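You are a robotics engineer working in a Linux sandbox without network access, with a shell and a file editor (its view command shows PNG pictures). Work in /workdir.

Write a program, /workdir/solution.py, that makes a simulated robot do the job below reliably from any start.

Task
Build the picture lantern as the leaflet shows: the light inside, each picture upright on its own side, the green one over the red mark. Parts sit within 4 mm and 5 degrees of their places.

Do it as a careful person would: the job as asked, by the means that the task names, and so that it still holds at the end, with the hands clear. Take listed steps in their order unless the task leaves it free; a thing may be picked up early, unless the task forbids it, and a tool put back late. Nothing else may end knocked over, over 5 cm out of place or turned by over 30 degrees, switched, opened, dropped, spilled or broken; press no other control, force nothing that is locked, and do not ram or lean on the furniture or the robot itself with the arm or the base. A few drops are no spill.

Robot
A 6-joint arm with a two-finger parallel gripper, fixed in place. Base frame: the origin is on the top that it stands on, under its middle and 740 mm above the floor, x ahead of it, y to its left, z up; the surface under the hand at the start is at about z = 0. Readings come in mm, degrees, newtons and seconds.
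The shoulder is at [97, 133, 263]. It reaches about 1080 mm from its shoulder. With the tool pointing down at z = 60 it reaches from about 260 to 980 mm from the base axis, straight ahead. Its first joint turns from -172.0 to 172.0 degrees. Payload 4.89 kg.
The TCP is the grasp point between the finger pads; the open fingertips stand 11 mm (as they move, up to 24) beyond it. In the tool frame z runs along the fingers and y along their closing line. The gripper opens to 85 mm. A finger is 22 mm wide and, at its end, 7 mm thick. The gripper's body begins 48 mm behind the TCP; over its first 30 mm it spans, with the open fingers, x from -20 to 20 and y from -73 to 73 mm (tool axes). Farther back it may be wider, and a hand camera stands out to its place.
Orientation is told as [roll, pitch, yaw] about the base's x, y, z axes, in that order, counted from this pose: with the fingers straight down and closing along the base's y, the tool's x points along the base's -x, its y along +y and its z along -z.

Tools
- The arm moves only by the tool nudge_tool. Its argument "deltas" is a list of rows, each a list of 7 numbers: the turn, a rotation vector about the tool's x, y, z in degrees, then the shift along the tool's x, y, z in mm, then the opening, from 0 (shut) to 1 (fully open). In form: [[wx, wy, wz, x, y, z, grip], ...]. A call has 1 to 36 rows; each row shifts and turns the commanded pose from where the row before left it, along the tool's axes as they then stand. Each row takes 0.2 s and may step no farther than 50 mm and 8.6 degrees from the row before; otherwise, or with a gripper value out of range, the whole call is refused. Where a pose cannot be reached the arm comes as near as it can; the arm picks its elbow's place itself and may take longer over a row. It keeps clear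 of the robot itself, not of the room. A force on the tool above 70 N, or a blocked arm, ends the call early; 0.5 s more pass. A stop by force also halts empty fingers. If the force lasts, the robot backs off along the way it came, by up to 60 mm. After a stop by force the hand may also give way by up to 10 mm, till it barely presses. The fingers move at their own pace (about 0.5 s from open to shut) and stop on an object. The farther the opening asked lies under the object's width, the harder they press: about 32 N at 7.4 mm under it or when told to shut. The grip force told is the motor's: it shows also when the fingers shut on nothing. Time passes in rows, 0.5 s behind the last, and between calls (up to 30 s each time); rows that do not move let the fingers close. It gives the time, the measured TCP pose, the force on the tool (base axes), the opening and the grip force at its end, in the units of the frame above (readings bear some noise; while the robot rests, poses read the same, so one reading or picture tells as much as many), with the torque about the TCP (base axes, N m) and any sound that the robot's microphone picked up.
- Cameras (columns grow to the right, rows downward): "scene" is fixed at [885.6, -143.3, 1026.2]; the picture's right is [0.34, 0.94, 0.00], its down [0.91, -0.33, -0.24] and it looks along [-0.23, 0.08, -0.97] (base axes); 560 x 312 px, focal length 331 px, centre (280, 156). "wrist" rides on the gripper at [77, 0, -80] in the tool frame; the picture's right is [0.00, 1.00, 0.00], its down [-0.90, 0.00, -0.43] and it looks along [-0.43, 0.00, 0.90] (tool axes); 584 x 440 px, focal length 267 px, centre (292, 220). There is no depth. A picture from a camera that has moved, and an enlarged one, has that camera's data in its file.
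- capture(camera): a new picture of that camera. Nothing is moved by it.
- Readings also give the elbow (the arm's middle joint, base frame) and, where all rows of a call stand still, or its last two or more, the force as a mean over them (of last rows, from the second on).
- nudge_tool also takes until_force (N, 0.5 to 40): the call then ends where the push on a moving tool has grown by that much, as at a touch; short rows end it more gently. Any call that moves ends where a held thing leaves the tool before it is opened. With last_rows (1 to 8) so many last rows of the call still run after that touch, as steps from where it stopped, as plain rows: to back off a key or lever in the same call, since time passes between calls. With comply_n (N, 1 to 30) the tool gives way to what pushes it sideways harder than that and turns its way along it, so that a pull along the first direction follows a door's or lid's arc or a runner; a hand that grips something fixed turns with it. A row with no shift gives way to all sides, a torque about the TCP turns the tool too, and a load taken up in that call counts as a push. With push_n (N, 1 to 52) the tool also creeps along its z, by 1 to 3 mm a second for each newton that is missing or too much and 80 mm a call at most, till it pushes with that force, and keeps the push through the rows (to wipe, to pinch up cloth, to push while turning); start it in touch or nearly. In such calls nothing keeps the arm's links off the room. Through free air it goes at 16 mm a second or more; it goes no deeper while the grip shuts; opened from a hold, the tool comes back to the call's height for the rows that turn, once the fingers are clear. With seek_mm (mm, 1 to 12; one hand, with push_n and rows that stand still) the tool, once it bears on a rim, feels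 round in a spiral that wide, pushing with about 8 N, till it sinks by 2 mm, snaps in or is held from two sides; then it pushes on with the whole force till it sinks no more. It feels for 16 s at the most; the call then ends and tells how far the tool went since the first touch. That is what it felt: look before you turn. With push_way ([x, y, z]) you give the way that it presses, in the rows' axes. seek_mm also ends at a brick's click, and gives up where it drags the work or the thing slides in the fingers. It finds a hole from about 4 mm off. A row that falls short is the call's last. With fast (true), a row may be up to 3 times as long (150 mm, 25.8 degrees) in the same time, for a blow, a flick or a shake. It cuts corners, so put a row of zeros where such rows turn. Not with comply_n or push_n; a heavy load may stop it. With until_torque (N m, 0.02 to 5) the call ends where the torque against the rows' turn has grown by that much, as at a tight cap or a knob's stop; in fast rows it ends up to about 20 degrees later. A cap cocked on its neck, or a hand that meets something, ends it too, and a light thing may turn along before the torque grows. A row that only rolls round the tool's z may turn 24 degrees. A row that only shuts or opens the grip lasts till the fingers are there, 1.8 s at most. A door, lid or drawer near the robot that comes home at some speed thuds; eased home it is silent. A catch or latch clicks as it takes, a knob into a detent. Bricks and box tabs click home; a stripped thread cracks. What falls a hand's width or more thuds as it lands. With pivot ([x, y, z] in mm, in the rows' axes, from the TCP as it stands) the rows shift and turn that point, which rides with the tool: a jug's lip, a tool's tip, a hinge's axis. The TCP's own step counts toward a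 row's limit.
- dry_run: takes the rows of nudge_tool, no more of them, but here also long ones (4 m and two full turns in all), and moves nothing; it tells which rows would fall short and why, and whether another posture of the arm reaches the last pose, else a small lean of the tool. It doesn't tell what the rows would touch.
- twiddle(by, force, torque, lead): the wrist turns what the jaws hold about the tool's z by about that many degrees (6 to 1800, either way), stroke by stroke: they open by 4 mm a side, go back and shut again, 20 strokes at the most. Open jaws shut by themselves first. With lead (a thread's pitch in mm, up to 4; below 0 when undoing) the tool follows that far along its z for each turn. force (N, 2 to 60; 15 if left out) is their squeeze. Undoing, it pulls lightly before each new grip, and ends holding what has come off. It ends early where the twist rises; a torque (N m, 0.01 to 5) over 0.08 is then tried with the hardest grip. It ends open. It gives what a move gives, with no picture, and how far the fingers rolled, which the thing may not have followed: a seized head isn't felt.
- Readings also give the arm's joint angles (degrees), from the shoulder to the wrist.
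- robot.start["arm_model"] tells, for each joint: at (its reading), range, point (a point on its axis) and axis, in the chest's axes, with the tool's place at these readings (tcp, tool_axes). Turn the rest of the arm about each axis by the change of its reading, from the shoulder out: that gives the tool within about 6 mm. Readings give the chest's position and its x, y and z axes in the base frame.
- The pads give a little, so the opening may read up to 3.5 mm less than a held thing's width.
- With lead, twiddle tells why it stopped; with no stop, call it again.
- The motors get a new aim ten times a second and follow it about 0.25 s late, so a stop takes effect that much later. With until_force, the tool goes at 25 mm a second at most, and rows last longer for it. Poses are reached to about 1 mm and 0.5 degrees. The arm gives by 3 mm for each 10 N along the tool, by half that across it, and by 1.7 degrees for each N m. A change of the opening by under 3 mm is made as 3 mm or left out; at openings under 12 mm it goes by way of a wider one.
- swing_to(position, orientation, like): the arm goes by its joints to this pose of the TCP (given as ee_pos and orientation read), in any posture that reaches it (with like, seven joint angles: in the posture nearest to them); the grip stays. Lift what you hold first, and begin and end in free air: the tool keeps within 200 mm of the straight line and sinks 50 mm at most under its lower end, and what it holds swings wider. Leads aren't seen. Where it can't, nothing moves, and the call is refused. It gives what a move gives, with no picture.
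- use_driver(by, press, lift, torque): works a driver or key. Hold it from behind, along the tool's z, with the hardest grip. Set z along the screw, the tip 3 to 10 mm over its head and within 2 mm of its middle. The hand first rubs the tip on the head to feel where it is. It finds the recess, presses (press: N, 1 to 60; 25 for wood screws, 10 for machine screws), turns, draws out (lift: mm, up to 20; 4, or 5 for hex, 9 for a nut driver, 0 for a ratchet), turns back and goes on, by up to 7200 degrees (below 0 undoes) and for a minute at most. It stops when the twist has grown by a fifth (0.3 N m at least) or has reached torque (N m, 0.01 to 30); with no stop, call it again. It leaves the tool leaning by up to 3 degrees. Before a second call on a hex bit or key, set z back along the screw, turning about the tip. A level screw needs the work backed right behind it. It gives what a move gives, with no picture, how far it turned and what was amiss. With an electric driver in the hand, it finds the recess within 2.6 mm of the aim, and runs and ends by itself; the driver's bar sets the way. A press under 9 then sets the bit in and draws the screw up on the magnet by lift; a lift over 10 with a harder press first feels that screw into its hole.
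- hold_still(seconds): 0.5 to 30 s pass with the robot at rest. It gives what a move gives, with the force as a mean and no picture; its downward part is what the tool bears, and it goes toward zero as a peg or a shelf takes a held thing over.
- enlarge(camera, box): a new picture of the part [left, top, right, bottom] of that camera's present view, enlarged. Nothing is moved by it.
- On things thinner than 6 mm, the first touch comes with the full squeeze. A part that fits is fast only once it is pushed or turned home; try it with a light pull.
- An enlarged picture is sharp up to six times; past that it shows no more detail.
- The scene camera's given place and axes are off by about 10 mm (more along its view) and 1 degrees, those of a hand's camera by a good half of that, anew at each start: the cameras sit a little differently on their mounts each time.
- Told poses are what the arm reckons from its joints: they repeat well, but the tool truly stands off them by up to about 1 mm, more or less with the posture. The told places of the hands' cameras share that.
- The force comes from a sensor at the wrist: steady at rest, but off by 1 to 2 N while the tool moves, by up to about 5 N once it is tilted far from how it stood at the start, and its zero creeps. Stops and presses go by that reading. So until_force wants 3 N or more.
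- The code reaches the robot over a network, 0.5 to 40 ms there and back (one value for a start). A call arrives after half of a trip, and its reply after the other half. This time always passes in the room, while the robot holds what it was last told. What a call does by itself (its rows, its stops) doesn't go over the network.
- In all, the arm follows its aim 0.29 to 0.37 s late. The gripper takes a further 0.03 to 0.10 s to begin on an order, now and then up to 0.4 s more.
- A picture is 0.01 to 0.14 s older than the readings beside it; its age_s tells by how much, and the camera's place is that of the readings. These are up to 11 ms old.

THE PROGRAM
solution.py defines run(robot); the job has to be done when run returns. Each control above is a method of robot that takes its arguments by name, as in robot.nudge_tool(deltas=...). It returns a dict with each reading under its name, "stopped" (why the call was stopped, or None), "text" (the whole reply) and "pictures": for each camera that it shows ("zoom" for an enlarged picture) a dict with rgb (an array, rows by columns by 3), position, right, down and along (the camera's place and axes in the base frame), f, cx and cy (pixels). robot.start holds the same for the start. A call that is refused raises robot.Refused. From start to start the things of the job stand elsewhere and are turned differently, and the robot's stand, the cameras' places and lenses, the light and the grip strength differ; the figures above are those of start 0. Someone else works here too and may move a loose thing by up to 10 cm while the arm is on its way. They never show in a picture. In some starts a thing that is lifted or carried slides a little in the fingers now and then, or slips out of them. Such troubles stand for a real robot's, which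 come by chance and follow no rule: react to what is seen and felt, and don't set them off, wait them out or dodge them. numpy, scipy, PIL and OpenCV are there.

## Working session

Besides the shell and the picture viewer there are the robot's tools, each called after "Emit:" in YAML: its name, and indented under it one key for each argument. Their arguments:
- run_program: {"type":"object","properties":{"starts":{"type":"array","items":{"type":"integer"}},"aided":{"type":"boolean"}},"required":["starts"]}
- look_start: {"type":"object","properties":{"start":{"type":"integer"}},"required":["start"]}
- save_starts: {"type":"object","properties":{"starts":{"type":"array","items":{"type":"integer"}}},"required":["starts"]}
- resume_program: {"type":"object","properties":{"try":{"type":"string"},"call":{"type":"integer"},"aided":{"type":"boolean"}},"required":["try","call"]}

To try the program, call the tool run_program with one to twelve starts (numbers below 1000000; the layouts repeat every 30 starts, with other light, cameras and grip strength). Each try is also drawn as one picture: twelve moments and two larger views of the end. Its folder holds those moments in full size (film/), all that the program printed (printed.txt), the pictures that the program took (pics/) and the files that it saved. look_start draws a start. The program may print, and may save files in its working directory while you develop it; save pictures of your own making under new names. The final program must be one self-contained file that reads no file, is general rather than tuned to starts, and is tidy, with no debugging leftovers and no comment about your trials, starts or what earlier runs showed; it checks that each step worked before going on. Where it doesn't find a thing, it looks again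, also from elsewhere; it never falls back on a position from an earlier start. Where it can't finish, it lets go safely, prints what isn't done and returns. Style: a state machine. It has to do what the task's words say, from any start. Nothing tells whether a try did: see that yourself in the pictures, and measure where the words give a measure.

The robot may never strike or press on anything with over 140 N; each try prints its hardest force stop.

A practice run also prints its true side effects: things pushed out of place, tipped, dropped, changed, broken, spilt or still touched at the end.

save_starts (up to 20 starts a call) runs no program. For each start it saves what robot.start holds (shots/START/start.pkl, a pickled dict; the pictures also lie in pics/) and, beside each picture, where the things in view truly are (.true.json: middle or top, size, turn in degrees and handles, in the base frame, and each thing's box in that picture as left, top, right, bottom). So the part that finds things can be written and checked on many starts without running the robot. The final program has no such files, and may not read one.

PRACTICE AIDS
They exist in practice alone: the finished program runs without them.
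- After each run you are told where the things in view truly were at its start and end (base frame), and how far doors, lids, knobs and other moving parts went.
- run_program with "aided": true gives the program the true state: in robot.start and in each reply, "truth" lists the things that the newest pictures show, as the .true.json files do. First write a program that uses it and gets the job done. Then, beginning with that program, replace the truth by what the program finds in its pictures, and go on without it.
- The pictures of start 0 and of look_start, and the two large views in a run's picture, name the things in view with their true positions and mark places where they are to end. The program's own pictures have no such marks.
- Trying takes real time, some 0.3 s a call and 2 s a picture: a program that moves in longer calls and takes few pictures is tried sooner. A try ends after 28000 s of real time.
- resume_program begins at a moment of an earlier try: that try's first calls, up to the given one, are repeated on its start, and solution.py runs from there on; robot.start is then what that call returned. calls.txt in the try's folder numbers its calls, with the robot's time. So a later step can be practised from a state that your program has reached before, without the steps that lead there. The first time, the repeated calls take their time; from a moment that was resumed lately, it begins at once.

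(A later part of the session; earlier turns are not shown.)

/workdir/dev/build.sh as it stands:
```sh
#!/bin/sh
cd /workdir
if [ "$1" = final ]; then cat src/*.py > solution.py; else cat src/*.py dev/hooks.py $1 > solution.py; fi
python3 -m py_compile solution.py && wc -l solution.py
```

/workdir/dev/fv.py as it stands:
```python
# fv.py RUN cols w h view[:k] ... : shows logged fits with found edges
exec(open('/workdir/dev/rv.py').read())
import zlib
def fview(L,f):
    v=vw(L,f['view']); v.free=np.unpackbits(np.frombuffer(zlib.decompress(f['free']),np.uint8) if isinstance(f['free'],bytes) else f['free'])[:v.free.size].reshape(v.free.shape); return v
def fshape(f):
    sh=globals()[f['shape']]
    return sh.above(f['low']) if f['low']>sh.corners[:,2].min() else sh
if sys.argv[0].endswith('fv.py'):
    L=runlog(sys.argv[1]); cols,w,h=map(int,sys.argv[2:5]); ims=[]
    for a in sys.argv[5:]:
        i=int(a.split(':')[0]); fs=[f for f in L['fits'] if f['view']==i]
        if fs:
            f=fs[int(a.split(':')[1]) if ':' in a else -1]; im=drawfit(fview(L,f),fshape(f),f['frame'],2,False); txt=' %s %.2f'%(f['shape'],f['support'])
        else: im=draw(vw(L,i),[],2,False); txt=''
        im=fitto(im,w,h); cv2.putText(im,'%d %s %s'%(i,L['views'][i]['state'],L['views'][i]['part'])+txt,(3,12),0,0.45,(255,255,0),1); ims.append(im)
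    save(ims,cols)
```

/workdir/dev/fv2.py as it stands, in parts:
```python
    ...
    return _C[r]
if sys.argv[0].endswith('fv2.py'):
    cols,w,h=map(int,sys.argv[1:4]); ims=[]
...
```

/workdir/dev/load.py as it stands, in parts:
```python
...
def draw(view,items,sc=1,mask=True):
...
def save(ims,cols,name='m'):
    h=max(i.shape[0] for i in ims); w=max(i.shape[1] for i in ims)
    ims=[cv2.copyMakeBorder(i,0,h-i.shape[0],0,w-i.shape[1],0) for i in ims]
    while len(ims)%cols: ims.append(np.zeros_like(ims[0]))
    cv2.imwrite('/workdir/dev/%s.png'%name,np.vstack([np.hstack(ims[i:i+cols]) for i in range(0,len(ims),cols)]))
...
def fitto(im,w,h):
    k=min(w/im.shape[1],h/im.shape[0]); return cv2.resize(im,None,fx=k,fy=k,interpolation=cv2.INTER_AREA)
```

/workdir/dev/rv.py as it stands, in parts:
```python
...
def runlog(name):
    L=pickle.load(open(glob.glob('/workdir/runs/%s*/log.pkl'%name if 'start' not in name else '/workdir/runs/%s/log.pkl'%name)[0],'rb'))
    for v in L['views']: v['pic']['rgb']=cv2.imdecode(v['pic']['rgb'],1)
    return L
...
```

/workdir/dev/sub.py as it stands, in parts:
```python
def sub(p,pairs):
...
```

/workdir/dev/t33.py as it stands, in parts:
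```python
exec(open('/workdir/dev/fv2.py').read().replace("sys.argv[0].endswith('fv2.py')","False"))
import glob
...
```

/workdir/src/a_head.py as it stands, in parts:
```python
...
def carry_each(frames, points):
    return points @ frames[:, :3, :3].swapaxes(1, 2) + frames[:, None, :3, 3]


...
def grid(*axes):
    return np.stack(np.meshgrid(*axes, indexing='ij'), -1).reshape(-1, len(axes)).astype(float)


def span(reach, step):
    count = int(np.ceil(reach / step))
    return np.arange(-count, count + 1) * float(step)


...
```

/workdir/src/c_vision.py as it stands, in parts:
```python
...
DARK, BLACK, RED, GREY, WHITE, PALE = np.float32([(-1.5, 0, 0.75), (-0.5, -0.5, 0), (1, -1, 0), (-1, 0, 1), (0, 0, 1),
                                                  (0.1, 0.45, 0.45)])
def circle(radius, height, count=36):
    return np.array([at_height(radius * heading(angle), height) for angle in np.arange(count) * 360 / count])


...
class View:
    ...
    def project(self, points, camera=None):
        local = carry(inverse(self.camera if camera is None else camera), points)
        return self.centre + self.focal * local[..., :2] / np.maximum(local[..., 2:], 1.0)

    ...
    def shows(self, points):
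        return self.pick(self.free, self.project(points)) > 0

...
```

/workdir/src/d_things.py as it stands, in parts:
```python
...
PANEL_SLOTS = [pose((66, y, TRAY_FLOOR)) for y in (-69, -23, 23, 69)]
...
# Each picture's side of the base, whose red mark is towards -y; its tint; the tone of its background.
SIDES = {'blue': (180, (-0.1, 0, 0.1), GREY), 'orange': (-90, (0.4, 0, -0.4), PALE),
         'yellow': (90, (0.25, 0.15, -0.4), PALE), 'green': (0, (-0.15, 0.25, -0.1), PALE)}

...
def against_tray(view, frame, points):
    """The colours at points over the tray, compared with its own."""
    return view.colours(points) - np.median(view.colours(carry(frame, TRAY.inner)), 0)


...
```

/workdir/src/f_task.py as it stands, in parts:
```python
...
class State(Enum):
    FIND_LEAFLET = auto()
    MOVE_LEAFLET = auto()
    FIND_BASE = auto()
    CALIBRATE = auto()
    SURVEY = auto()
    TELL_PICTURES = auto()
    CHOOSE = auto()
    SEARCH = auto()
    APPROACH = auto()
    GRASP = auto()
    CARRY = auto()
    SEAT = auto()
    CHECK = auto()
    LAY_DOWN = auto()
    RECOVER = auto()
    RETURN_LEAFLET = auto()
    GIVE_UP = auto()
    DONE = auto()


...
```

```bash
cd /workdir; cat dev/fv2.py; cat > dev/t34.py <<'E'
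exec(open('/workdir/dev/fv2.py').read().replace("sys.argv[0].endswith('fv2.py')","False"))
import glob
ims=[]
np.set_printoptions(precision=2,suppress=True,linewidth=200)
for d in sorted(glob.glob('/workdir/runs/%s*_start*'%sys.argv[1])):
    r=d.split('/')[-1]
    try: L=runlog(r)
    except Exception as e: continue
    fs=[f for f in L['fits'] if f['shape']=='TRAY' and L['views'][f['view']]['state']=='TELL_PICTURES']
    for f in fs[:2]:
        view=vw(L,f['view']); frame=f['frame']
        faces = carry_each(frame @ PANEL_SLOTS, grid(span(24, 6), (0,), np.arange(40, 80, 5)))
        tints = against_tray(view, frame, faces).mean(1)
        tints -= tints.mean(1, keepdims=True)
        misses = np.linalg.norm([tints - tint for _, tint, _ in SIDES.values()], axis=2)
        pictures, slots = linear_sum_assignment(misses)
        print(r,f['view'],slots,misses[pictures,slots],'shown %.2f'%view.shows(faces).mean(),tints[slots].tolist().__repr__()[:0],tints[slots].ravel())
        if r in sys.argv:
            im=draw(view,[],2,False)
            for p in view.project(faces.reshape(-1,3)): cv2.circle(im,tuple(int(x) for x in (p+.5)*2),1,(0,0,255),-1)
            ims.append(fitto(im,800,600))
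if ims: save(ims,2)
E
python3 dev/t34.py 027 027_start1024
```

```text
# fv2.py cols w h run:view[:k] ... : logged fits with all their sights
exec(open('/workdir/dev/fv.py').read())
def sights_of(L,f):
    out=[]
    for vid,free,sh in f['sights']:
        v=vw(L,vid); v.free=np.unpackbits(np.frombuffer(zlib.decompress(free),np.uint8))[:v.free.size].reshape(v.free.shape)
        out.append((v,Shape(**{k:x for k,x in sh.items() if k in Shape.__dataclass_fields__})))
    return out
def drawall(ss,fr,sc=2):
    im=draw(ss[0][0],[],sc)
    scale=max(v.scale_at(fr@pose(sh.corners.mean(0))) for v,sh in ss); slack=max(1.5,0.6*scale)
    for v,sh in ss:
        if v.rgb is not ss[0][0].rgb and not np.array_equal(v.rgb,ss[0][0].rgb): continue
        pts,_=v.outline(sh,fr); px=v.project(carry(fr,pts))
        for p in px[v.pick(v.free,px)>0]: cv2.circle(im,tuple(int(x) for x in (p+.5)*sc),2,(0,0,255),-1)
        e=v.trace(sh,fr,1.6*slack)
        for p,m in zip(v.project(carry(fr,e.points)),e.misses(fr)): cv2.circle(im,tuple(int(x) for x in (p+.5)*sc),2,(0,255,0) if abs(m)<slack else (0,255,255),-1)
    return im
_C={}
def RL(r):
    if r not in _C: _C[r]=runlog(r)
    return _C[r]
if sys.argv[0].endswith('fv2.py'):
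    cols,w,h=map(int,sys.argv[1:4]); ims=[]
    for a in sys.argv[4:]:
        a=a.split(':'); L=RL(a[0]); i=int(a[1]); fs=[f for f in L['fits'] if f['view']==i]
        if fs and not (len(a)>2 and a[2]=='n'):
            f=fs[int(a[2]) if len(a)>2 else 0]; im=drawall(sights_of(L,f),f['frame']); txt=' %s %.2f'%(f['shape'],f['support'])
        else: im=draw(vw(L,i),[],2,False); txt=''
        im=fitto(im,w,h); cv2.putText(im,'%s %d %s %s'%(a[0][9:],i,L['views'][i]['state'],L['views'][i]['part'])+txt,(3,12),0,0.45,(255,255,0),1); ims.append(im)
    save(ims,cols)
027_start1008 13 [2 0 3 1] [0.07 0.12 0.09 0.09] shown 1.00  [-0.06  0.02  0.04  0.44  0.06 -0.5   0.3   0.17 -0.47 -0.2   0.32 -0.12]
027_start1017 13 [2 0 3 1] [0.09 0.19 0.17 0.13] shown 1.00  [-0.05  0.03  0.03  0.48  0.07 -0.56  0.35  0.19 -0.53 -0.22  0.36 -0.14]
027_start1024 13 [2 0 3 1] [0.08 0.16 0.3  0.16] shown 1.00  [-0.07  0.03  0.04  0.46  0.07 -0.53  0.41  0.23 -0.64 -0.24  0.38 -0.14]
027_start1024 14 [2 0 3 1] [0.1  0.44 0.23 0.12] shown 1.00  [-0.16 -0.01  0.17  0.1  -0.02 -0.08  0.36  0.22 -0.58 -0.17  0.34 -0.18]
027_start1028 13 [2 0 3 1] [0.09 0.16 0.12 0.1 ] shown 1.00  [-0.05  0.02  0.03  0.47  0.06 -0.53  0.33  0.17 -0.5  -0.2   0.33 -0.13]
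027_start1034 14 [2 0 3 1] [0.1  0.14 0.15 0.13] shown 1.00  [-0.05  0.03  0.02  0.45  0.06 -0.51  0.33  0.19 -0.52 -0.21  0.35 -0.14]
027_start1043 13 [2 0 3 1] [0.08 0.17 0.22 0.12] shown 1.00  [-0.06  0.03  0.03  0.47  0.08 -0.54  0.37  0.2  -0.57 -0.22  0.35 -0.13]
027_start1044 14 [2 0 3 1] [0.07 0.14 0.15 0.17] shown 1.00  [-0.07  0.03  0.04  0.44  0.07 -0.51  0.33  0.19 -0.52 -0.25  0.38 -0.12]
027_start1083 14 [2 0 3 1] [0.1  0.13 0.11 0.11] shown 1.00  [-0.05  0.03  0.02  0.44  0.06 -0.51  0.3   0.19 -0.49 -0.21  0.34 -0.14]
027_start1091 13 [2 0 3 1] [0.08 0.18 0.23 0.14] shown 1.00  [-0.07  0.03  0.04  0.45  0.09 -0.54  0.37  0.22 -0.59 -0.23  0.36 -0.13]
027_start82 13 [2 0 3 1] [0.09 0.15 0.17 0.16] shown 1.00  [-0.05  0.03  0.02  0.46  0.06 -0.52  0.35  0.18 -0.53 -0.24  0.38 -0.14]
027_start86 13 [2 0 3 1] [0.09 0.19 0.14 0.16] shown 1.00  [-0.06  0.03  0.03  0.47  0.08 -0.55  0.33  0.18 -0.51 -0.24  0.38 -0.14]
027_start89 14 [2 0 3 1] [0.09 0.08 0.12 0.09] shown 1.00  [-0.05  0.02  0.03  0.42  0.05 -0.46  0.32  0.18 -0.5  -0.2   0.32 -0.12]
```

View /workdir/dev/m.png

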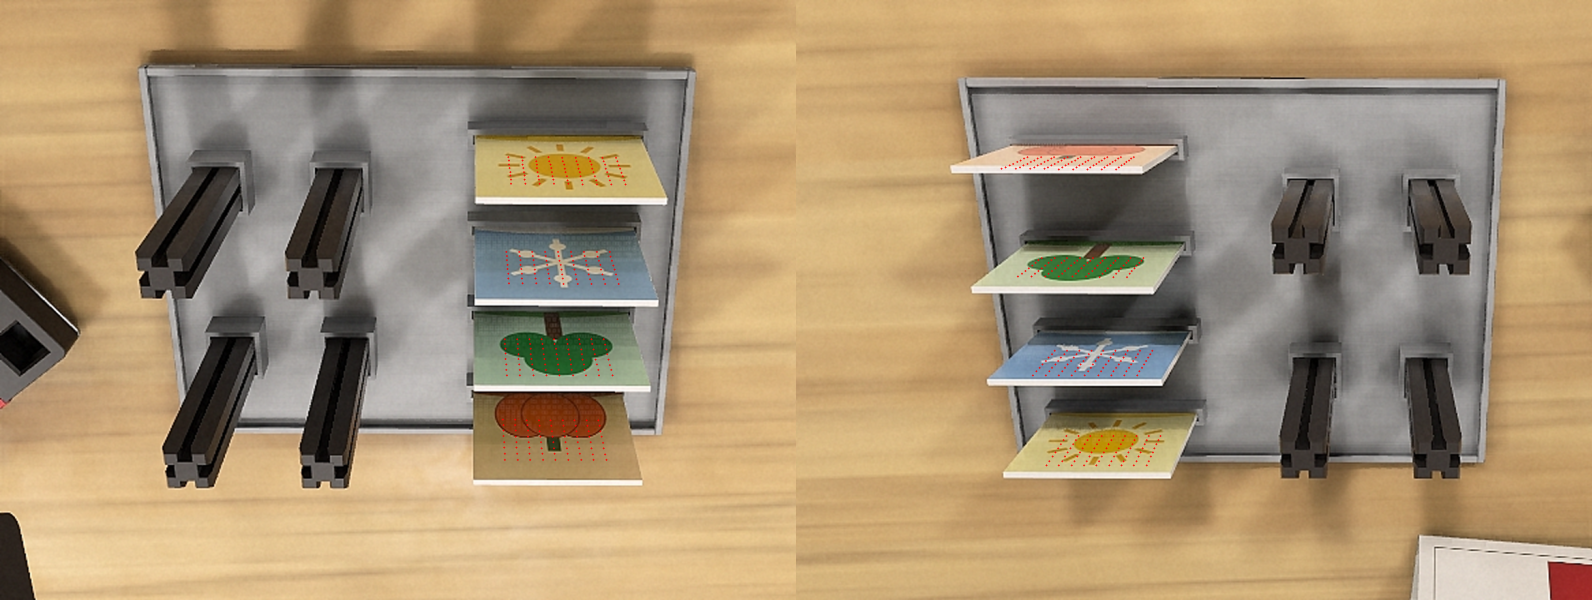

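```bash
cd /workdir; cat dev/sub.py; python3 - <<'E'
exec(open('dev/sub.py').read())
sub('src/d_things.py',[
("""'orange': (-90, (0.4, 0, -0.4), PALE),
         'yellow': (90, (0.25, 0.15, -0.4), PALE), 'green': (0, (-0.15, 0.25, -0.1), PALE)}""",
"""'orange': (-90, (0.45, 0.05, -0.5), PALE),
         'yellow': (90, (0.3, 0.2, -0.5), PALE), 'green': (0, (-0.2, 0.35, -0.15), PALE)}"""),
("linear_sum_assignment(misses)\n    if view.shows(faces).mean() < 0.9 or misses[pictures, slots].max() > 0.25:",
 "linear_sum_assignment(misses ** 2)\n    if view.shows(faces).mean() < 0.9 or misses[pictures, slots].max() > 0.35:"),
])
E
dev/build.sh; python3 dev/t34.py 027 | cut -c1-70
```

```text
def sub(p,pairs):
    s=open(p).read()
    for a,b in pairs:
        if isinstance(a,tuple):
            i=s.index(a[0]); j=s.index(a[1],i) if a[1] else len(s); s=s[:i]+b+s[j:]
        else:
            assert s.count(a)==1,(p,a,s.count(a)); s=s.replace(a,b)
    open(p,'w').write(s)
1837 solution.py
027_start1008 13 [2 0 3 1] [0.07 0.02 0.04 0.04] shown 1.00  [-0.06  0
027_start1017 13 [2 0 3 1] [0.09 0.07 0.06 0.03] shown 1.00  [-0.05  0
027_start1024 13 [2 0 3 1] [0.08 0.04 0.18 0.05] shown 1.00  [-0.07  0
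027_start1024 14 [2 0 3 1] [0.1  0.55 0.11 0.04] shown 1.00  [-0.16 -0
027_start1028 13 [2 0 3 1] [0.09 0.03 0.04 0.02] shown 1.00  [-0.05  0
027_start1034 14 [2 0 3 1] [0.1  0.02 0.04 0.02] shown 1.00  [-0.05  0
027_start1043 13 [2 0 3 1] [0.08 0.05 0.1  0.03] shown 1.00  [-0.06  0
027_start1044 14 [2 0 3 1] [0.07 0.03 0.04 0.06] shown 1.00  [-0.07  0
027_start1083 14 [2 0 3 1] [0.1  0.02 0.02 0.02] shown 1.00  [-0.05  0
027_start1091 13 [2 0 3 1] [0.08 0.06 0.11 0.04] shown 1.00  [-0.07  0
027_start82 13 [2 0 3 1] [0.09 0.03 0.06 0.05] shown 1.00  [-0.05  0.0
027_start86 13 [2 0 3 1] [0.09 0.07 0.04 0.05] shown 1.00  [-0.06  0.0
027_start89 14 [2 0 3 1] [0.09 0.05 0.03 0.04] shown 1.00  [-0.05  0.0
```

Emit:
run_program:
  starts: [120,121,122,123,124,125,126,127,128,129]
  aided: false

```text
start 120: the program ran to its end; ended at 440 s after 260 calls; force stops 0; side effects: none; picture: runs/028_start120/film.png
truly, at the start (base frame, mm): lantern base middle [600.0, -44.0, 17.0], turned 39.0 degrees; puck light middle [696.0, -160.0, 13.0], turned -117.0 degrees; lantern roof middle [309.0, -262.0, 34.0], turned 37.0 degrees; grooved post middle [679.0, 156.0, 64.0], turned 45.0 degrees; picture panel middle [809.0, 253.0, 49.0], turned 45.0 degrees; grooved post middle [720.0, 197.0, 64.0], turned 45.0 degrees; picture panel middle [874.0, 188.0, 49.0], turned 45.0 degrees; grooved post middle [742.0, 92.0, 64.0], turned 45.0 degrees; picture panel middle [776.0, 286.0, 49.0], turned 45.0 degrees; grooved post middle [783.0, 133.0, 64.0], turned 45.0 degrees; picture panel middle [840.0, 222.0, 49.0], turned 45.0 degrees; leaflet middle [394.0, 178.0, 133.0], turned 40.0 degrees; label printer lid middle [172.0, 577.0, 279.0], turned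 to -0.0 degrees (shut 0.0, open 92.0); label printer middle [145.0, 601.0, 195.0], turned -135.0 degrees; ink pad middle [403.0, 743.0, 128.0], turned -135.0 degrees
truly, at the end (base frame, mm): lantern base middle [600.0, -44.0, 17.0], turned 39.0 degrees; lantern roof middle [600.0, -44.0, 148.0], turned 39.0 degrees; grooved post middle [593.0, -107.0, 66.0], turned -51.0 degrees; picture panel middle [571.0, -10.0, 71.0], turned -141.0 degrees; grooved post middle [663.0, -50.0, 66.0], turned -51.0 degrees; picture panel middle [564.0, -73.0, 71.0], turned -51.0 degrees; grooved post middle [536.0, -38.0, 66.0], turned -141.0 degrees; grooved post middle [606.0, 19.0, 66.0], turned 39.0 degrees; leaflet middle [389.0, 184.0, 133.0], turned 40.0 degrees; label printer lid middle [172.0, 577.0, 279.0], turned to -0.0 degrees (shut 0.0, open 92.0); label printer middle [145.0, 601.0, 195.0], turned -135.0 degrees
truly, parts that move: label printer lid turns from 0 (shut) to 92 (open) degrees: -0 at the start, -0 to -0 on the way, -0 at the end
The lantern is built.
calls 260 pictures 54 real s 454

start 121: the program ran to its end; ended at 451 s after 260 calls; force stops 0; side effects: none; picture: runs/028_start121/film.png
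truly, at the start (base frame, mm): lantern base middle [589.0, 12.0, 17.0], turned 34.0 degrees; puck light middle [689.0, -153.0, 13.0], turned -67.0 degrees; lantern roof middle [321.0, -252.0, 34.0], turned 38.0 degrees; grooved post middle [691.0, 164.0, 64.0], turned 45.0 degrees; picture panel middle [821.0, 262.0, 49.0], turned 45.0 degrees; grooved post middle [732.0, 205.0, 64.0], turned 45.0 degrees; picture panel middle [886.0, 197.0, 49.0], turned 45.0 degrees; grooved post middle [755.0, 101.0, 64.0], turned 45.0 degrees; picture panel middle [788.0, 295.0, 49.0], turned 45.0 degrees; grooved post middle [796.0, 142.0, 64.0], turned 45.0 degrees; picture panel middle [852.0, 231.0, 49.0], turned 45.0 degrees; leaflet middle [374.0, 149.0, 133.0], turned 50.0 degrees; lantern panel tray middle [790.0, 200.0, 11.0], turned 45.0 degrees
truly, at the end (base frame, mm): lantern base middle [589.0, 12.0, 17.0], turned 34.0 degrees; lantern roof middle [589.0, 12.0, 148.0], turned 34.0 degrees; picture panel middle [564.0, 49.0, 71.0], turned -146.0 degrees; grooved post middle [526.0, 23.0, 66.0], turned -146.0 degrees; grooved post middle [601.0, 74.0, 66.0], turned 34.0 degrees; leaflet middle [373.0, 151.0, 133.0], turned 51.0 degrees
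The lantern is built.
calls 260 pictures 54 real s 462

start 122: the program ran to its end; ended at 514 s after 298 calls; force stops 0; side effects: none; picture: runs/028_start122/film.png
truly, at the start (base frame, mm): lantern base middle [562.0, -37.0, 17.0], turned 65.0 degrees; puck light middle [354.0, -204.0, 17.0], turned 62.0 degrees; lantern roof middle [269.0, -296.0, 34.0], turned 40.0 degrees; grooved post middle [652.0, 122.0, 64.0], turned 48.0 degrees; picture panel middle [776.0, 227.0, 49.0], turned 48.0 degrees; grooved post middle [690.0, 165.0, 64.0], turned 48.0 degrees; picture panel middle [845.0, 166.0, 49.0], turned 48.0 degrees; grooved post middle [719.0, 62.0, 64.0], turned 48.0 degrees; picture panel middle [741.0, 257.0, 49.0], turned 48.0 degrees; grooved post middle [758.0, 105.0, 64.0], turned 48.0 degrees; picture panel middle [809.0, 198.0, 49.0], turned 48.0 degrees; leaflet middle [358.0, 181.0, 133.0], turned 53.0 degrees; lantern panel tray middle [749.0, 163.0, 11.0], turned 48.0 degrees
truly, at the end (base frame, mm): lantern base middle [562.0, -37.0, 17.0], turned 65.0 degrees; lantern roof middle [561.0, -37.0, 148.0], turned 65.0 degrees; picture panel middle [521.0, -18.0, 71.0], turned 66.0 degrees; grooved post middle [621.0, -15.0, 66.0], turned 65.0 degrees; grooved post middle [502.0, -59.0, 66.0], turned -115.0 degrees; picture panel middle [580.0, 4.0, 71.0], turned -24.0 degrees; grooved post middle [540.0, 23.0, 66.0], turned 156.0 degrees; picture panel middle [603.0, -55.0, 71.0], turned 66.0 degrees; label printer lid middle [137.0, 542.0, 279.0], turned to -0.0 degrees (shut 0.0, open 92.0); leaflet middle [356.0, 183.0, 133.0], turned 52.0 degrees; label printer middle [110.0, 566.0, 195.0],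 turned -135.0 degrees
truly, parts that move: label printer lid turns from 0 (shut) to 92 (open) degrees: -0 at the start, -0 to -0 on the way, -0 at the end
CARRY (blue picture): a move ended early (stopped in row 18: the held thing left the tool; the commanded pose is now the measured one)
The lantern is built.
calls 298 pictures 64 real s 519

start 123: the program ran to its end; ended at 455 s after 260 calls; force stops 0; side effects: none; picture: runs/028_start123/film.png
truly, at the start (base frame, mm): lantern base middle [605.0, 10.0, 17.0], turned 42.0 degrees; puck light middle [634.0, -188.0, 13.0], turned 104.0 degrees; lantern roof middle [341.0, -279.0, 34.0], turned 62.0 degrees; grooved post middle [700.0, 178.0, 64.0], turned 48.0 degrees; picture panel middle [824.0, 283.0, 49.0], turned 48.0 degrees; grooved post middle [739.0, 221.0, 64.0], turned 48.0 degrees; picture panel middle [893.0, 222.0, 49.0], turned 48.0 degrees; grooved post middle [768.0, 118.0, 64.0], turned 48.0 degrees; picture panel middle [790.0, 314.0, 49.0], turned 48.0 degrees; grooved post middle [806.0, 162.0, 64.0], turned 48.0 degrees; picture panel middle [857.0, 254.0, 49.0], turned 48.0 degrees; leaflet middle [374.0, 169.0, 133.0], turned 39.0 degrees; label printer middle [145.0, 601.0, 195.0], turned -135.0 degrees
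truly, at the end (base frame, mm): lantern base middle [605.0, 10.0, 17.0], turned 42.0 degrees; lantern roof middle [605.0, 10.0, 148.0], turned 42.0 degrees; picture panel middle [575.0, 43.0, 71.0], turned -138.0 degrees; grooved post middle [541.0, 13.0, 66.0], turned -138.0 degrees; grooved post middle [607.0, 73.0, 66.0], turned 132.0 degrees; picture panel middle [635.0, -23.0, 71.0], turned 42.0 degrees; leaflet middle [372.0, 171.0, 133.0], turned 39.0 degrees; label printer middle [145.0, 601.0, 195.0], turned -135.0 degrees
The lantern is built.
calls 260 pictures 54 real s 457

start 124: the program ran to its end; ended at 437 s after 262 calls; force stops 0; side effects: none; picture: runs/028_start124/film.png
truly, at the start (base frame, mm): lantern base middle [682.0, 62.0, 17.0], turned 81.0 degrees; puck light middle [711.0, -133.0, 13.0], turned 92.0 degrees; lantern roof middle [411.0, -199.0, 34.0], turned 46.0 degrees; grooved post middle [755.0, 234.0, 64.0], turned 43.0 degrees; picture panel middle [889.0, 326.0, 49.0], turned 43.0 degrees; grooved post middle [798.0, 273.0, 64.0], turned 43.0 degrees; picture panel middle [952.0, 259.0, 49.0], turned 43.0 degrees; grooved post middle [816.0, 168.0, 64.0], turned 43.0 degrees; picture panel middle [858.0, 360.0, 49.0], turned 43.0 degrees; grooved post middle [859.0, 207.0, 64.0], turned 43.0 degrees; picture panel middle [919.0, 294.0, 49.0], turned 43.0 degrees; label printer lid middle [243.0, 648.0, 279.0], turned to -0.0 degrees (shut 0.0, open 92.0); leaflet middle [454.0, 234.0, 133.0], turned 39.0 degrees; label printer middle [216.0, 672.0, 195.0], turned -135.0 degrees
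truly, at the end (base frame, mm): lantern base middle [682.0, 62.0, 17.0], turned 81.0 degrees; lantern roof middle [682.0, 61.0, 148.0], turned 81.0 degrees; picture panel middle [637.0, 69.0, 71.0], turned -99.0 degrees; grooved post middle [733.0, 99.0, 66.0], turned -9.0 degrees; picture panel middle [676.0, 18.0, 71.0], turned -9.0 degrees; grooved post middle [630.0, 24.0, 66.0], turned -99.0 degrees; picture panel middle [690.0, 106.0, 71.0], turned -9.0 degrees; grooved post middle [644.0, 113.0, 66.0], turned 81.0 degrees; leaflet middle [452.0, 236.0, 133.0], turned 38.0 degrees; label printer lid middle [243.0, 648.0, 279.0], turned to -0.0 degrees (shut 0.0, open 92.0); label printer middle [216.0, 672.0, 195.0], turned -135.0 degrees
truly, parts that move: label printer lid turns from 0 (shut) to 92 (open) degrees: -0 at the start, -0 to -0 on the way, -0 at the end
The lantern is built.
calls 262 pictures 54 real s 443

start 125: the program ran to its end; ended at 450 s after 260 calls; force stops 0; side effects: none; picture: runs/028_start125/film.png
truly, at the start (base frame, mm): lantern base middle [604.0, 51.0, 17.0], turned 53.0 degrees; puck light middle [454.0, -134.0, 17.0], turned 64.0 degrees; lantern roof middle [330.0, -197.0, 34.0], turned 35.0 degrees; grooved post middle [679.0, 226.0, 64.0], turned 45.0 degrees; picture panel middle [809.0, 324.0, 49.0], turned 45.0 degrees; grooved post middle [720.0, 267.0, 64.0], turned 45.0 degrees; picture panel middle [874.0, 259.0, 49.0], turned 45.0 degrees; grooved post middle [742.0, 163.0, 64.0], turned 45.0 degrees; picture panel middle [776.0, 357.0, 49.0], turned 45.0 degrees; grooved post middle [783.0, 204.0, 64.0], turned 45.0 degrees; picture panel middle [840.0, 293.0, 49.0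], turned 45.0 degrees; leaflet middle [401.0, 256.0, 133.0], turned 34.0 degrees; lantern roof tray middle [366.0, -171.0, 5.0], turned 35.0 degrees; lantern panel tray middle [778.0, 262.0, 11.0], turned 45.0 degrees
truly, at the end (base frame, mm): lantern base middle [604.0, 51.0, 17.0], turned 53.0 degrees; lantern roof middle [604.0, 51.0, 148.0], turned 53.0 degrees; grooved post middle [613.0, -12.0, 66.0], turned -37.0 degrees; picture panel middle [568.0, 78.0, 71.0], turned -127.0 degrees; grooved post middle [667.0, 60.0, 66.0], turned -37.0 degrees; grooved post middle [541.0, 42.0, 66.0], turned -127.0 degrees; grooved post middle [596.0, 114.0, 66.0], turned 53.0 degrees; picture panel middle [639.0, 24.0, 71.0], turned 53.0 degrees; leaflet middle [398.0, 259.0, 133.0], turned 34.0 degrees
The lantern is built.
calls 260 pictures 54 real s 456

start 126: the program ran to its end; ended at 436 s after 260 calls; force stops 0; side effects: none; picture: runs/028_start126/film.png
truly, at the start (base frame, mm): lantern base middle [598.0, 7.0, 17.0], turned 16.0 degrees; puck light middle [436.0, -32.0, 13.0], turned 150.0 degrees; lantern roof middle [317.0, -245.0, 34.0], turned 48.0 degrees; grooved post middle [679.0, 156.0, 64.0], turned 45.0 degrees; picture panel middle [809.0, 253.0, 49.0], turned 45.0 degrees; grooved post middle [720.0, 197.0, 64.0], turned 45.0 degrees; picture panel middle [874.0, 188.0, 49.0], turned 45.0 degrees; grooved post middle [742.0, 92.0, 64.0], turned 45.0 degrees; picture panel middle [776.0, 286.0, 49.0], turned 45.0 degrees; grooved post middle [783.0, 133.0, 64.0], turned 45.0 degrees; picture panel middle [840.0, 222.0, 49.0], turned 45.0 degrees; label printer lid middle [172.0, 577.0, 279.0], turned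 to -0.0 degrees (shut 0.0, open 92.0); label printer middle [145.0, 601.0, 195.0], turned -135.0 degrees; leaflet middle [397.0, 194.0, 133.0], turned 41.0 degrees; ink pad middle [403.0, 743.0, 128.0], turned -135.0 degrees
truly, at the end (base frame, mm): lantern base middle [598.0, 6.0, 17.0], turned 16.0 degrees; lantern roof middle [598.0, 6.0, 148.0], turned 106.0 degrees; grooved post middle [568.0, -49.0, 66.0], turned -74.0 degrees; picture panel middle [586.0, 50.0, 71.0], turned -164.0 degrees; grooved post middle [654.0, -24.0, 66.0], turned 16.0 degrees; picture panel middle [555.0, -7.0, 71.0], turned -73.0 degrees; grooved post middle [542.0, 37.0, 66.0], turned 106.0 degrees; picture panel middle [642.0, 19.0, 71.0], turned 106.0 degrees; grooved post middle [629.0, 62.0, 66.0], turned 106.0 degrees; leaflet middle [399.0, 193.0, 133.0], turned 41.0 degrees; label printer lid middle [172.0, 577.0, 279.0], turned to -0.0 degrees (shut 0.0, open 92.0); label printer middle [145.0, 601.0, 195.0], turned -135.0 degrees
truly, parts that move: label printer lid turns from 0 (shut) to 92 (open) degrees: -0 at the start, -0 to -0 on the way, -0 at the end
The lantern is built.
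calls 260 pictures 54 real s 457

start 127: the program ran to its end; ended at 403 s after 246 calls; force stops 0; side effects: none; picture: runs/028_start127/film.png
truly, at the start (base frame, mm): lantern base middle [598.0, 86.0, 17.0], turned 75.0 degrees; puck light middle [462.0, -60.0, 17.0], turned 4.0 degrees; lantern roof middle [365.0, -145.0, 34.0], turned 50.0 degrees; grooved post middle [737.0, 299.0, 64.0], turned 38.0 degrees; picture panel middle [878.0, 381.0, 49.0], turned 38.0 degrees; grooved post middle [782.0, 335.0, 64.0], turned 38.0 degrees; picture panel middle [934.0, 308.0, 49.0], turned 38.0 degrees; grooved post middle [792.0, 229.0, 64.0], turned 38.0 degrees; picture panel middle [849.0, 417.0, 49.0], turned 38.0 degrees; grooved post middle [838.0, 264.0, 64.0], turned 38.0 degrees; picture panel middle [905.0, 346.0, 49.0], turned 38.0 degrees; lantern roof tray middle [394.0, -111.0, 5.0], turned 50.0 degrees
truly, at the end (base frame, mm): lantern base middle [598.0, 86.0, 17.0], turned 75.0 degrees; lantern roof middle [599.0, 86.0, 148.0], turned 75.0 degrees; grooved post middle [631.0, 31.0, 66.0], turned -14.0 degrees; grooved post middle [653.0, 118.0, 66.0], turned -15.0 degrees; picture panel middle [642.0, 75.0, 71.0], turned 75.0 degrees; leaflet middle [446.0, 316.0, 133.0], turned 51.0 degrees; lantern roof tray middle [394.0, -111.0, 5.0], turned 50.0 degrees; lantern panel tray middle [841.0, 321.0, 11.0], turned 38.0 degrees
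The lantern is built.
calls 246 pictures 52 real s 431

start 128: the program ran to its end; ended at 431 s after 263 calls; force stops 0; side effects: none; picture: runs/028_start128/film.png
truly, at the start (base frame, mm): lantern base middle [467.0, -297.0, 17.0], turned 23.0 degrees; puck light middle [652.0, -485.0, 13.0], turned 73.0 degrees; lantern roof middle [139.0, -298.0, 34.0], turned -4.0 degrees; grooved post middle [697.0, -276.0, 64.0], turned 1.0 degrees; picture panel middle [858.0, -295.0, 49.0], turned 1.0 degrees; grooved post middle [755.0, -274.0, 64.0], turned 1.0 degrees; picture panel middle [860.0, -387.0, 49.0], turned 1.0 degrees; grooved post middle [699.0, -366.0, 64.0], turned 1.0 degrees; picture panel middle [857.0, -249.0, 49.0], turned 1.0 degrees; grooved post middle [757.0, -364.0, 64.0], turned 1.0 degrees; picture panel middle [859.0, -339.0, 49.0], turned 1.0 degrees; leaflet middle [517.0, -21.0, 133.0], turned 7.0 degrees; label printer middle [627.0, 422.0, 195.0], turned -180.0 degrees
truly, at the end (base frame, mm): lantern base middle [467.0, -297.0, 17.0], turned 23.0 degrees; lantern roof middle [468.0, -297.0, 148.0], turned 23.0 degrees; grooved post middle [444.0, -356.0, 66.0], turned -66.0 degrees; picture panel middle [449.0, -256.0, 71.0], turned -157.0 degrees; grooved post middle [526.0, -320.0, 66.0], turned -66.0 degrees; picture panel middle [508.0, -278.0, 71.0], turned 113.0 degrees; grooved post middle [490.0, -238.0, 66.0], turned 23.0 degrees; picture panel middle [484.0, -338.0, 71.0], turned 23.0 degrees; leaflet middle [517.0, -20.0, 133.0], turned 7.0 degrees; label printer middle [627.0, 422.0, 195.0], turned -180.0 degrees
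The lantern is built.
calls 263 pictures 55 real s 437

start 129: the program ran to its end; ended at 398 s after 243 calls; force stops 0; side effects: none; picture: runs/028_start129/film.png
truly, at the start (base frame, mm): lantern base middle [620.0, -24.0, 17.0], turned 58.0 degrees; puck light middle [455.0, 1.0, 13.0], turned 44.0 degrees; lantern roof middle [338.0, -258.0, 34.0], turned 39.0 degrees; grooved post middle [693.0, 177.0, 64.0], turned 42.0 degrees; picture panel middle [828.0, 268.0, 49.0], turned 42.0 degrees; grooved post middle [736.0, 216.0, 64.0], turned 42.0 degrees; picture panel middle [890.0, 200.0, 49.0], turned 42.0 degrees; grooved post middle [754.0, 110.0, 64.0], turned 42.0 degrees; picture panel middle [797.0, 302.0, 49.0], turned 42.0 degrees; grooved post middle [797.0, 149.0, 64.0], turned 42.0 degrees; picture panel middle [858.0, 235.0, 49.0], turned 42.0 degrees; leaflet middle [416.0, 204.0, 133.0], turned 45.0 degrees; lantern roof tray middle [372.0, -229.0, 5.0], turned 39.0 degrees
truly, at the end (base frame, mm): lantern base middle [620.0, -29.0, 17.0], turned 54.0 degrees; puck light middle [620.0, -29.0, 39.0], turned 37.0 degrees; lantern roof middle [338.0, -258.0, 34.0], turned 39.0 degrees; grooved post middle [629.0, -92.0, 66.0], turned -36.0 degrees; picture panel middle [584.0, -2.0, 71.0], turned -127.0 degrees; grooved post middle [683.0, -20.0, 66.0], turned -36.0 degrees; picture panel middle [888.0, 202.0, 56.0], turned 43.0 degrees; grooved post middle [557.0, -39.0, 66.0], turned -126.0 degrees; picture panel middle [797.0, 303.0, 49.0], turned 42.0 degrees; grooved post middle [610.0, 33.0, 66.0], turned 54.0 degrees; picture panel middle [857.0, 236.0, 49.0], turned 42.0 degrees; leaflet middle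 [407.0, 212.0, 133.0], turned 45.0 degrees
SEAT (orange picture): it stopped 27 mm over its seat
SEAT (orange picture): it stopped 124 mm over its seat
SEAT (orange picture): it stopped 124 mm over its seat
SEAT (orange picture): it stopped 123 mm over its seat
SEAT (orange picture): it stopped 120 mm over its seat
SEAT (orange picture): it stopped 119 mm over its seat
SEAT (orange picture): it stopped 118 mm over its seat
SEAT (orange picture): it stopped 22 mm over its seat
GIVE_UP (orange picture): it did not get down
GIVE_UP (orange picture): it did not get down
GIVE_UP (orange picture): a move ended early (stopped in row 12: the held thing left the tool; the commanded pose is now the measured one)
Not done: orange picture, yellow picture, green picture, roof.
calls 243 pictures 55 real s 459
```

```bash
cd /workdir; n=$(grep -n "APPROACH orange" runs/028_start129/trace.txt | head -1 | cut -d: -f1); tail -n +$n runs/028_start129/trace.txt | cut -c1-230 | head -130
```

```text
APPROACH orange picture call 162
  #164 24 rows  [889.5 200.7 172.6] [-0.4  0.1 42.3] F [ 0.5 -0.3 -0.2] op 16.0 t 284  
    fit v36 TRAY seen 0.52 sup 1.00 mer 0.96 d [-0.2 -0.2  0.   0.   0.   0.1] at [794.2 208.3   0. ] yaw 42.3 tilt 0.0
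    fit v36 PANEL seen 1.00 sup 1.00 mer 0.97 d [ 0.3  0.3  0.   0.   0.  -0.1] at [889.5 202.1   4. ] yaw 42.2 tilt 0.0
      merits 0.14 0.11 0.92 0.97 0.95 0.09 0.11
GRASP orange picture call 165
  #166 2 rows  [889.4 200.7 170.4] [-0.4  0.1 42.2] F [0.5 0.  0.2] op 16.0 t 285  
  #167 15 rows 6 [889.9 200.7  97.2] [ 0.1  0.2 42.2] F [0.3 0.  0.1] op 16.0 t 289  
  #168 4 rows 6 [889.8 200.7  85.3] [ 0.1  0.3 42.2] F [0.7 0.6 0.2] op 16.0 t 290  
  #169 1 rows  [889.8 200.7  85.2] [ 0.1  0.3 42.2] F [ 0.4 -0.1  0.4] op 2.7 t 291  
  #170 5 rows  [889.8 200.6 109.9] [ 0.1  0.3 42.2] F [ 0.5  0.2 -0.1] op 3.5 t 293  
CARRY orange picture call 170
  #172 21 rows  [623.8 -78.8 231.3] [ -0.1   0.2 -31.5] F [1.6 1.1 0.2] op 3.1 t 298  
    fit v37 BASE seen 0.36 sup 0.80 mer 0.71 d [-0.1 -0.2  0.   0.   0.   0. ] at [620.1 -22.5   0. ] yaw 58.4 tilt 0.0
    fit v38 PANEL seen 0.67 sup 0.52 mer 0.35 d [-0.  -0.  -0.4 -0.  -0.   0. ] at [623.4 -77.6 146.5] yaw -31.5 tilt 0.1
      merits 0.31 0.35 0.29 0.29 0.25 0.24 0.26 0.26
  in hand [-0.5 -0.  81.2] tilt 0.3
SEAT orange picture call 174
  #175 4 rows  [597.5 -62.3 231.2] [ -0.2   0.2 -31.4] F [ 1.1 -0.3 -0.1] op 3.1 t 300  
  #176 1 rows 6 [597.2 -62.3 223.8] [ -0.1   0.  -31.4] F [2.6 0.1 0.9] op 3.1 t 301  
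  #177 3 rows 6 [596.6 -61.8 213.2] [ -0.1   0.  -31.4] F [ 2.8 -0.6  0.7] op 3.1 t 302  
  #178 6 rows 6 [596.9 -61.7 202.8] [ -0.1   0.  -31.4] F [2.6 0.8 0.9] op 3.5 t 304  
  #179 34 rows 9 [597.5 -62.  134.4] [ -0.1   0.1 -31.3] F [ 4.3  0.3 -0.2] op 3.1 t 310 stopped in row 26: the force on the tool changed by as much as was asked; the commanded pose now lies on the row's line, as far along as the 
  !! Trouble('it stopped 27 mm over its seat')
RECOVER orange picture call 179
  #180 11 rows  [595.9 -61.7 231.2] [ -0.3   0.3 -31.5] F [ 1.1  0.  -0.7] op 3.1 t 313  
CARRY orange picture call 180
  #182 4 rows  [624.4 -79.5 231.2] [  0.    0.  -31.4] F [ 0.1  0.3 -0.2] op 3.1 t 314  
    fit v39 BASE seen 0.40 sup 0.17 mer 0.12 d [-4.1 -0.2  0.   0.   0.  -1.1] at [618.2 -26.1   0. ] yaw 57.3 tilt 0.0
    fit v40 BASE seen 0.61 sup 0.86 mer 0.78 d [ 0.7 -5.9  0.   0.   0.   0.8] at [619.2 -27.5   0. ] yaw 53.9 tilt 0.0
    fit v41 PANEL seen 0.65 sup 0.60 mer 0.42 d [-0.   0.1  0.1 -0.2  0.   0.1] at [635.4 -84.5 150.9] yaw -31.6 tilt 9.3
      merits 0.42 0.36 0.35 0.34 0.32 0.29 0.35
  in hand [-0.5 -0.  81.2] tilt 0.3
SEAT orange picture call 185
  #186 4 rows  [592.6 -65.  231.7] [  0.    0.6 -36. ] F [ 1.  -0.7 -0.4] op 3.1 t 316  
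  #187 1 rows 6 [593.7 -65.2 231.1] [  0.1   0.4 -36. ] F [ 0.6 -0.6  1.6] op 3.1 t 317 stopped in row 1: the force on the tool changed by as much as was asked; the commanded pose now lies on the row's line, as far along as the to
  !! Trouble('it stopped 124 mm over its seat')
RECOVER orange picture call 187
CARRY orange picture call 187
  #189 4 rows  [619.  -84.5 232.7] [  0.1   0.4 -36. ] F [-0.9  0.5  2.9] op 3.1 t 319  
    fit v42 BASE seen 0.36 sup 0.89 mer 0.69 d [-0.  -0.3  0.   0.   0.  -0.1] at [619.5 -27.7   0. ] yaw 53.8 tilt 0.0
    fit v43 PANEL seen 0.56 sup 0.55 mer 0.37 d [-0.   0.1 -0.1 -0.1  0.   0.1] at [608.4 -75.2 152.6] yaw -36.1 tilt 9.1
      merits 0.31 0.29 0.37 0.36 0.33 0.27 0.37
  in hand [-0.5 -0.  81.2] tilt 0.3
SEAT orange picture call 191
  #192 4 rows  [594.3 -65.9 232.7] [  0.1   0.3 -36.5] F [ 1.  -0.2 -0.6] op 2.7 t 321  
  #193 1 rows 6 [594.7 -66.1 231. ] [  0.1   0.3 -36.5] F [0.9 0.  0.9] op 2.7 t 322 stopped in row 1: the force on the tool changed by as much as was asked; the commanded pose now lies on the row's line, as far along as the tool 
  !! Trouble('it stopped 124 mm over its seat')
RECOVER orange picture call 193
CARRY orange picture call 193
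  #195 4 rows  [618.8 -84.5 232.6] [ -0.1   0.2 -36.4] F [-0.1  0.9  3.2] op 2.7 t 323  
    fit v44 BASE seen 0.36 sup 0.85 mer 0.71 d [-0.1  0.1  0.   0.   0.   0. ] at [619.4 -27.7   0. ] yaw 53.8 tilt 0.0
    fit v45 PANEL seen 0.67 sup 0.64 mer 0.41 d [ 0.1  0.1  0.4 -0.1  0.  -0.1] at [625.3 -88.  151.5] yaw -36.3 tilt 6.0
      merits 0.32 0.41 0.40 0.38 0.40 0.31 0.38
  in hand [-8.9  0.3 81.1] tilt 6.2
SEAT orange picture call 197
  #198 4 rows  [591.9 -64.7 232.3] [  0.    6.2 -36.4] F [ 0.8 -0.4 -0.5] op 2.7 t 325  
  #199 1 rows 6 [591.9 -64.5 230.6] [  0.    6.2 -36.5] F [ 1.  -0.7  0.1] op 2.7 t 326 stopped in row 1: the force on the tool changed by as much as was asked; the commanded pose now lies on the row's line, as far along as the to
  !! Trouble('it stopped 123 mm over its seat')
RECOVER orange picture call 199
CARRY orange picture call 199
  #201 5 rows  [617.8 -84.3 235.3] [  0.    0.  -36.5] F [-0.1  0.2 -0.4] op 2.7 t 328  
    fit v46 BASE seen 0.36 sup 0.91 mer 0.76 d [ 0.2  0.   0.   0.   0.  -0. ] at [619.5 -27.6   0. ] yaw 53.8 tilt 0.0
    fit v47 PANEL seen 0.57 sup 0.90 mer 0.55 d [-0.   0.1  2.2 -0.  -0.  -0. ] at [614.4 -80.2 151.7] yaw -36.4 tilt 2.8
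      merits 0.32 0.36 0.33 0.51 0.55 0.52 0.55
  in hand [ 3.8  0.5 83.6] tilt 2.8
SEAT orange picture call 203
  #204 4 rows  [593.7 -64.1 235.5] [ -0.2  -2.7 -36.4] F [ 0.9 -0.8 -0.3] op 2.7 t 330  
  #205 1 rows 6 [594.2 -64.3 229.2] [ -0.1  -3.1 -36.5] F [0.2 0.1 1.1] op 2.7 t 331 stopped in row 1: the force on the tool changed by as much as was asked; the commanded pose now lies on the row's line, as far along as the tool 
  !! Trouble('it stopped 120 mm over its seat')
RECOVER orange picture call 205
  #206 2 rows  [593.9 -64.2 233.2] [ -0.1  -3.1 -36.5] F [ 0.3 -0.3 -0.7] op 2.7 t 332  
CARRY orange picture call 206
  #208 5 rows  [617.9 -84.  235.1] [ -0.2  -0.1 -36.5] F [ 1.   0.  -0.2] op 2.7 t 334  
    fit v48 BASE seen 0.36 sup 0.90 mer 0.75 d [-0.2 -0.   0.   0.   0.  -0. ] at [619.4 -27.7   0. ] yaw 53.8 tilt 0.0
    fit v49 PANEL seen 0.65 sup 0.70 mer 0.57 d [ 0.1  0.   2.5 -0.   0.1 -0. ] at [617.9 -82.6 148.9] yaw -36.4 tilt 0.3
      merits 0.47 0.54 0.57 0.46 0.37 0.32 0.46
  in hand [-0.3  0.6 86.2] tilt 0.3
SEAT orange picture call 210
  #211 4 rows  [592.1 -66.6 234.9] [ -0.2   0.5 -36.5] F [ 1.2 -0.9 -0.4] op 2.7 t 336  
  #212 1 rows 6 [592.9 -66.5 231.1] [ -0.2   0.4 -36.5] F [ 0.5 -0.4  0.7] op 2.7 t 337 stopped in row 1: the force on the tool changed by as much as was asked; the commanded pose now lies on the row's line, as far along as the to
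  !! Trouble('it stopped 119 mm over its seat')
RECOVER orange picture call 212
  #213 2 rows  [592.6 -66.4 236.1] [ -0.2   0.4 -36.5] F [ 1.3  0.  -0.7] op 2.7 t 338  
CARRY orange picture call 213
  #215 4 rows  [618.3 -84.1 235.8] [ -0.1  -0.3 -36.5] F [ 0.8 -0.4 -0.1] op 2.7 t 339  
    fit v50 BASE seen 0.36 sup 0.90 mer 0.73 d [ 0.3 -0.   0.   0.   0.   0. ] at [619.6 -27.5   0. ] yaw 53.8 tilt 0.0
    fit v51 PANEL seen 0.65 sup 0.86 mer 0.62 d [0.2 0.1 0.5 0.  0.1 0.1] at [618.4 -82.5 149.2] yaw -36.4 tilt 0.4
      merits 0.31 0.40 0.50 0.62 0.42 0.37 0.50
  in hand [-0.   0.6 86.6] tilt 0.2
SEAT orange picture call 217
  #218 4 rows  [595.7 -66.8 235.6] [ -0.5   0.  -36. ] F [ 0.9 -0.1 -0.4] op 2.7 t 341  
  #219 1 rows 6 [596.7 -67.3 230.9] [ -0.4  -0.3 -36. ] F [ 0.2 -0.3  4.8] op 2.7 t 342  
  #220 4 rows 6 [596.8 -67.7 230.6] [ -0.4  -0.1 -36. ] F [0.3 0.  0.5] op 2.7 t 343 stopped in row 3: the force on the tool changed by as much as was asked; the commanded pose now lies on the row's line, as far along as the tool 
  !! Trouble('it stopped 118 mm over its seat')
RECOVER orange picture call 220
  #221 2 rows  [596.6 -68.  236.4] [ -0.5   0.  -36. ] F [ 0.1 -0.5 -0.2] op 2.7 t 344  
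CARRY orange picture call 221
  #223 2 rows  [618.  -83.9 236.4] [  0.3   0.  -36. ] F [ 1.1 -0.2  0.2] op 2.7 t 345  
    fit v52 BASE seen 0.36 sup 0.91 mer 0.75 d [-0.1  0.2  0.   0.   0.   0. ] at [619.3 -27.5   0. ] yaw 53.8 tilt 0.0
    fit v53 PANEL seen 0.65 sup 0.95 mer 0.72 d [-0.2  0.  -0.8  0.1 -0.1 -0. ] at [618.3 -81.9 150.6] yaw -35.9 tilt 0.4
      merits 0.40 0.49 0.53 0.72 0.51 0.43 0.46
  in hand [-0.4  0.4 85.8] tilt 0.2
SEAT orange picture call 225
  #226 4 rows  [590.5 -63.4 236.1] [ -0.1   0.3 -36.5] F [ 0.8 -1.  -0.5] op 2.7 t 347  
  #227 1 rows 6 [590.9 -63.5 228.4] [ -0.1   0.3 -36.5] F [ 1.  -0.7 -0.3] op 2.7 t 348  
  #228 3 rows 6 [591.2 -64.5 217.6] [ -0.1   0.3 -36.5] F [ 0.9  0.  -0.3] op 2.7 t 349  
  #229 5 rows 6 [589.8 -62.5 207.8] [ -0.1   0.3 -36.5] F [ 0.9 -0.4  0. ] op 2.7 t 351  
  #230 36 rows 9 [590.5 -63.7 133.9] [ -0.1   0.3 -36.5] F [ 1.9 -0.1  0.6] op 2.7 t 357 stopped in row 28: the force on the tool changed by as much as was asked; the commanded pose now lies on the row's line, as far along as the 
  !! Trouble('it stopped 22 mm over its seat')
GIVE_UP orange picture call 230
  #231 21 rows  [889.2 201.7 236.3] [-0.2  0.3 42.4] F [ 0.5 -0.9 -0.1] op 2.7 t 362  
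  #232 14 rows 6 [889.4 200.4 127.6] [-0.3  0.3 42.3] F [ 0.5 -0.2  0.2] op 2.7 t 368 stopped in row 13: the force on the tool changed by as much as was asked; the commanded pose now lies on the row's line, as far along as the too
  !! Trouble('it did not get down')
GIVE_UP orange picture call 232
  #233 6 rows  [889.1 200.8 235.8] [-0.2  0.3 42.3] F [ 1.2 -0.1 -0.4] op 2.7 t 369  
  #234 14 rows 6 [891.  200.2 127.6] [-0.3  0.3 42.3] F [ 1.1 -0.2  0.5] op 2.7 t 375 stopped in row 13: the force on the tool changed by as much as was asked; the commanded pose now lies on the row's line, as far along as the too
  !! Trouble('it did not get down')
GIVE_UP orange picture call 234
  #235 12 rows  [891.1 200.3 235. ] [-0.3  0.3 42.3] F [ 0.7 -0.7 -0.7] op 0.0 t 378 stopped in row 12: the held thing left the tool; the commanded pose is now the measured one stopped in row 12: the held thing left the tool; the 
  !! Trouble('a move ended early (stopped in row 12: the held thing left the tool; the commanded pose is now the measured one)')
GIVE_UP orange picture call 235
RETURN_LEAFLET orange picture call 235
  #236 22 rows  [573.8 284.2 429.5] [ -0.1   5.  135.2] F [ 1.1 -1.  -0.1] op 0.0 t 383  
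    fit v54 LEAFLET seen 0.82 sup 1.00 mer 0.96 d [ 0.4  3.   0.7  0.5 -0.1 -0.5] at [448.7 281.9   0.7] yaw 44.9 tilt 0.5
    fit v54 LEAFLET seen 0.69 sup 0.73 mer 0.59 d [ 3.9 15.4  0.4  0.7  0.2  3.4] at [358.3 288.7   0.4] yaw 44.8 tilt 0.7
    fit v54 LEAFLET seen 0.69 sup 0.75 mer 0.68 d [ 4.7  7.9  0.2  0.3  0.2 -0.4] at [416.5 346.7   0.2] yaw 45.0 tilt 0.3
  #238 18 rows  [459.6 411.9 312.5] [-30.1   0.1  45.1] F [1.1 0.3 0.9] op 60.5 t 387  
  #239 11 rows 8 [477.8 394.2 270.1] [-30.1   0.1  45.1] F [0.2 0.6 0.7] op 60.1 t 390  
  #240 1 rows  [477.7 394.2 270.1] [-30.    0.1  45. ] F [0.5 1.1 0.8] op 2.7 t 391  
```

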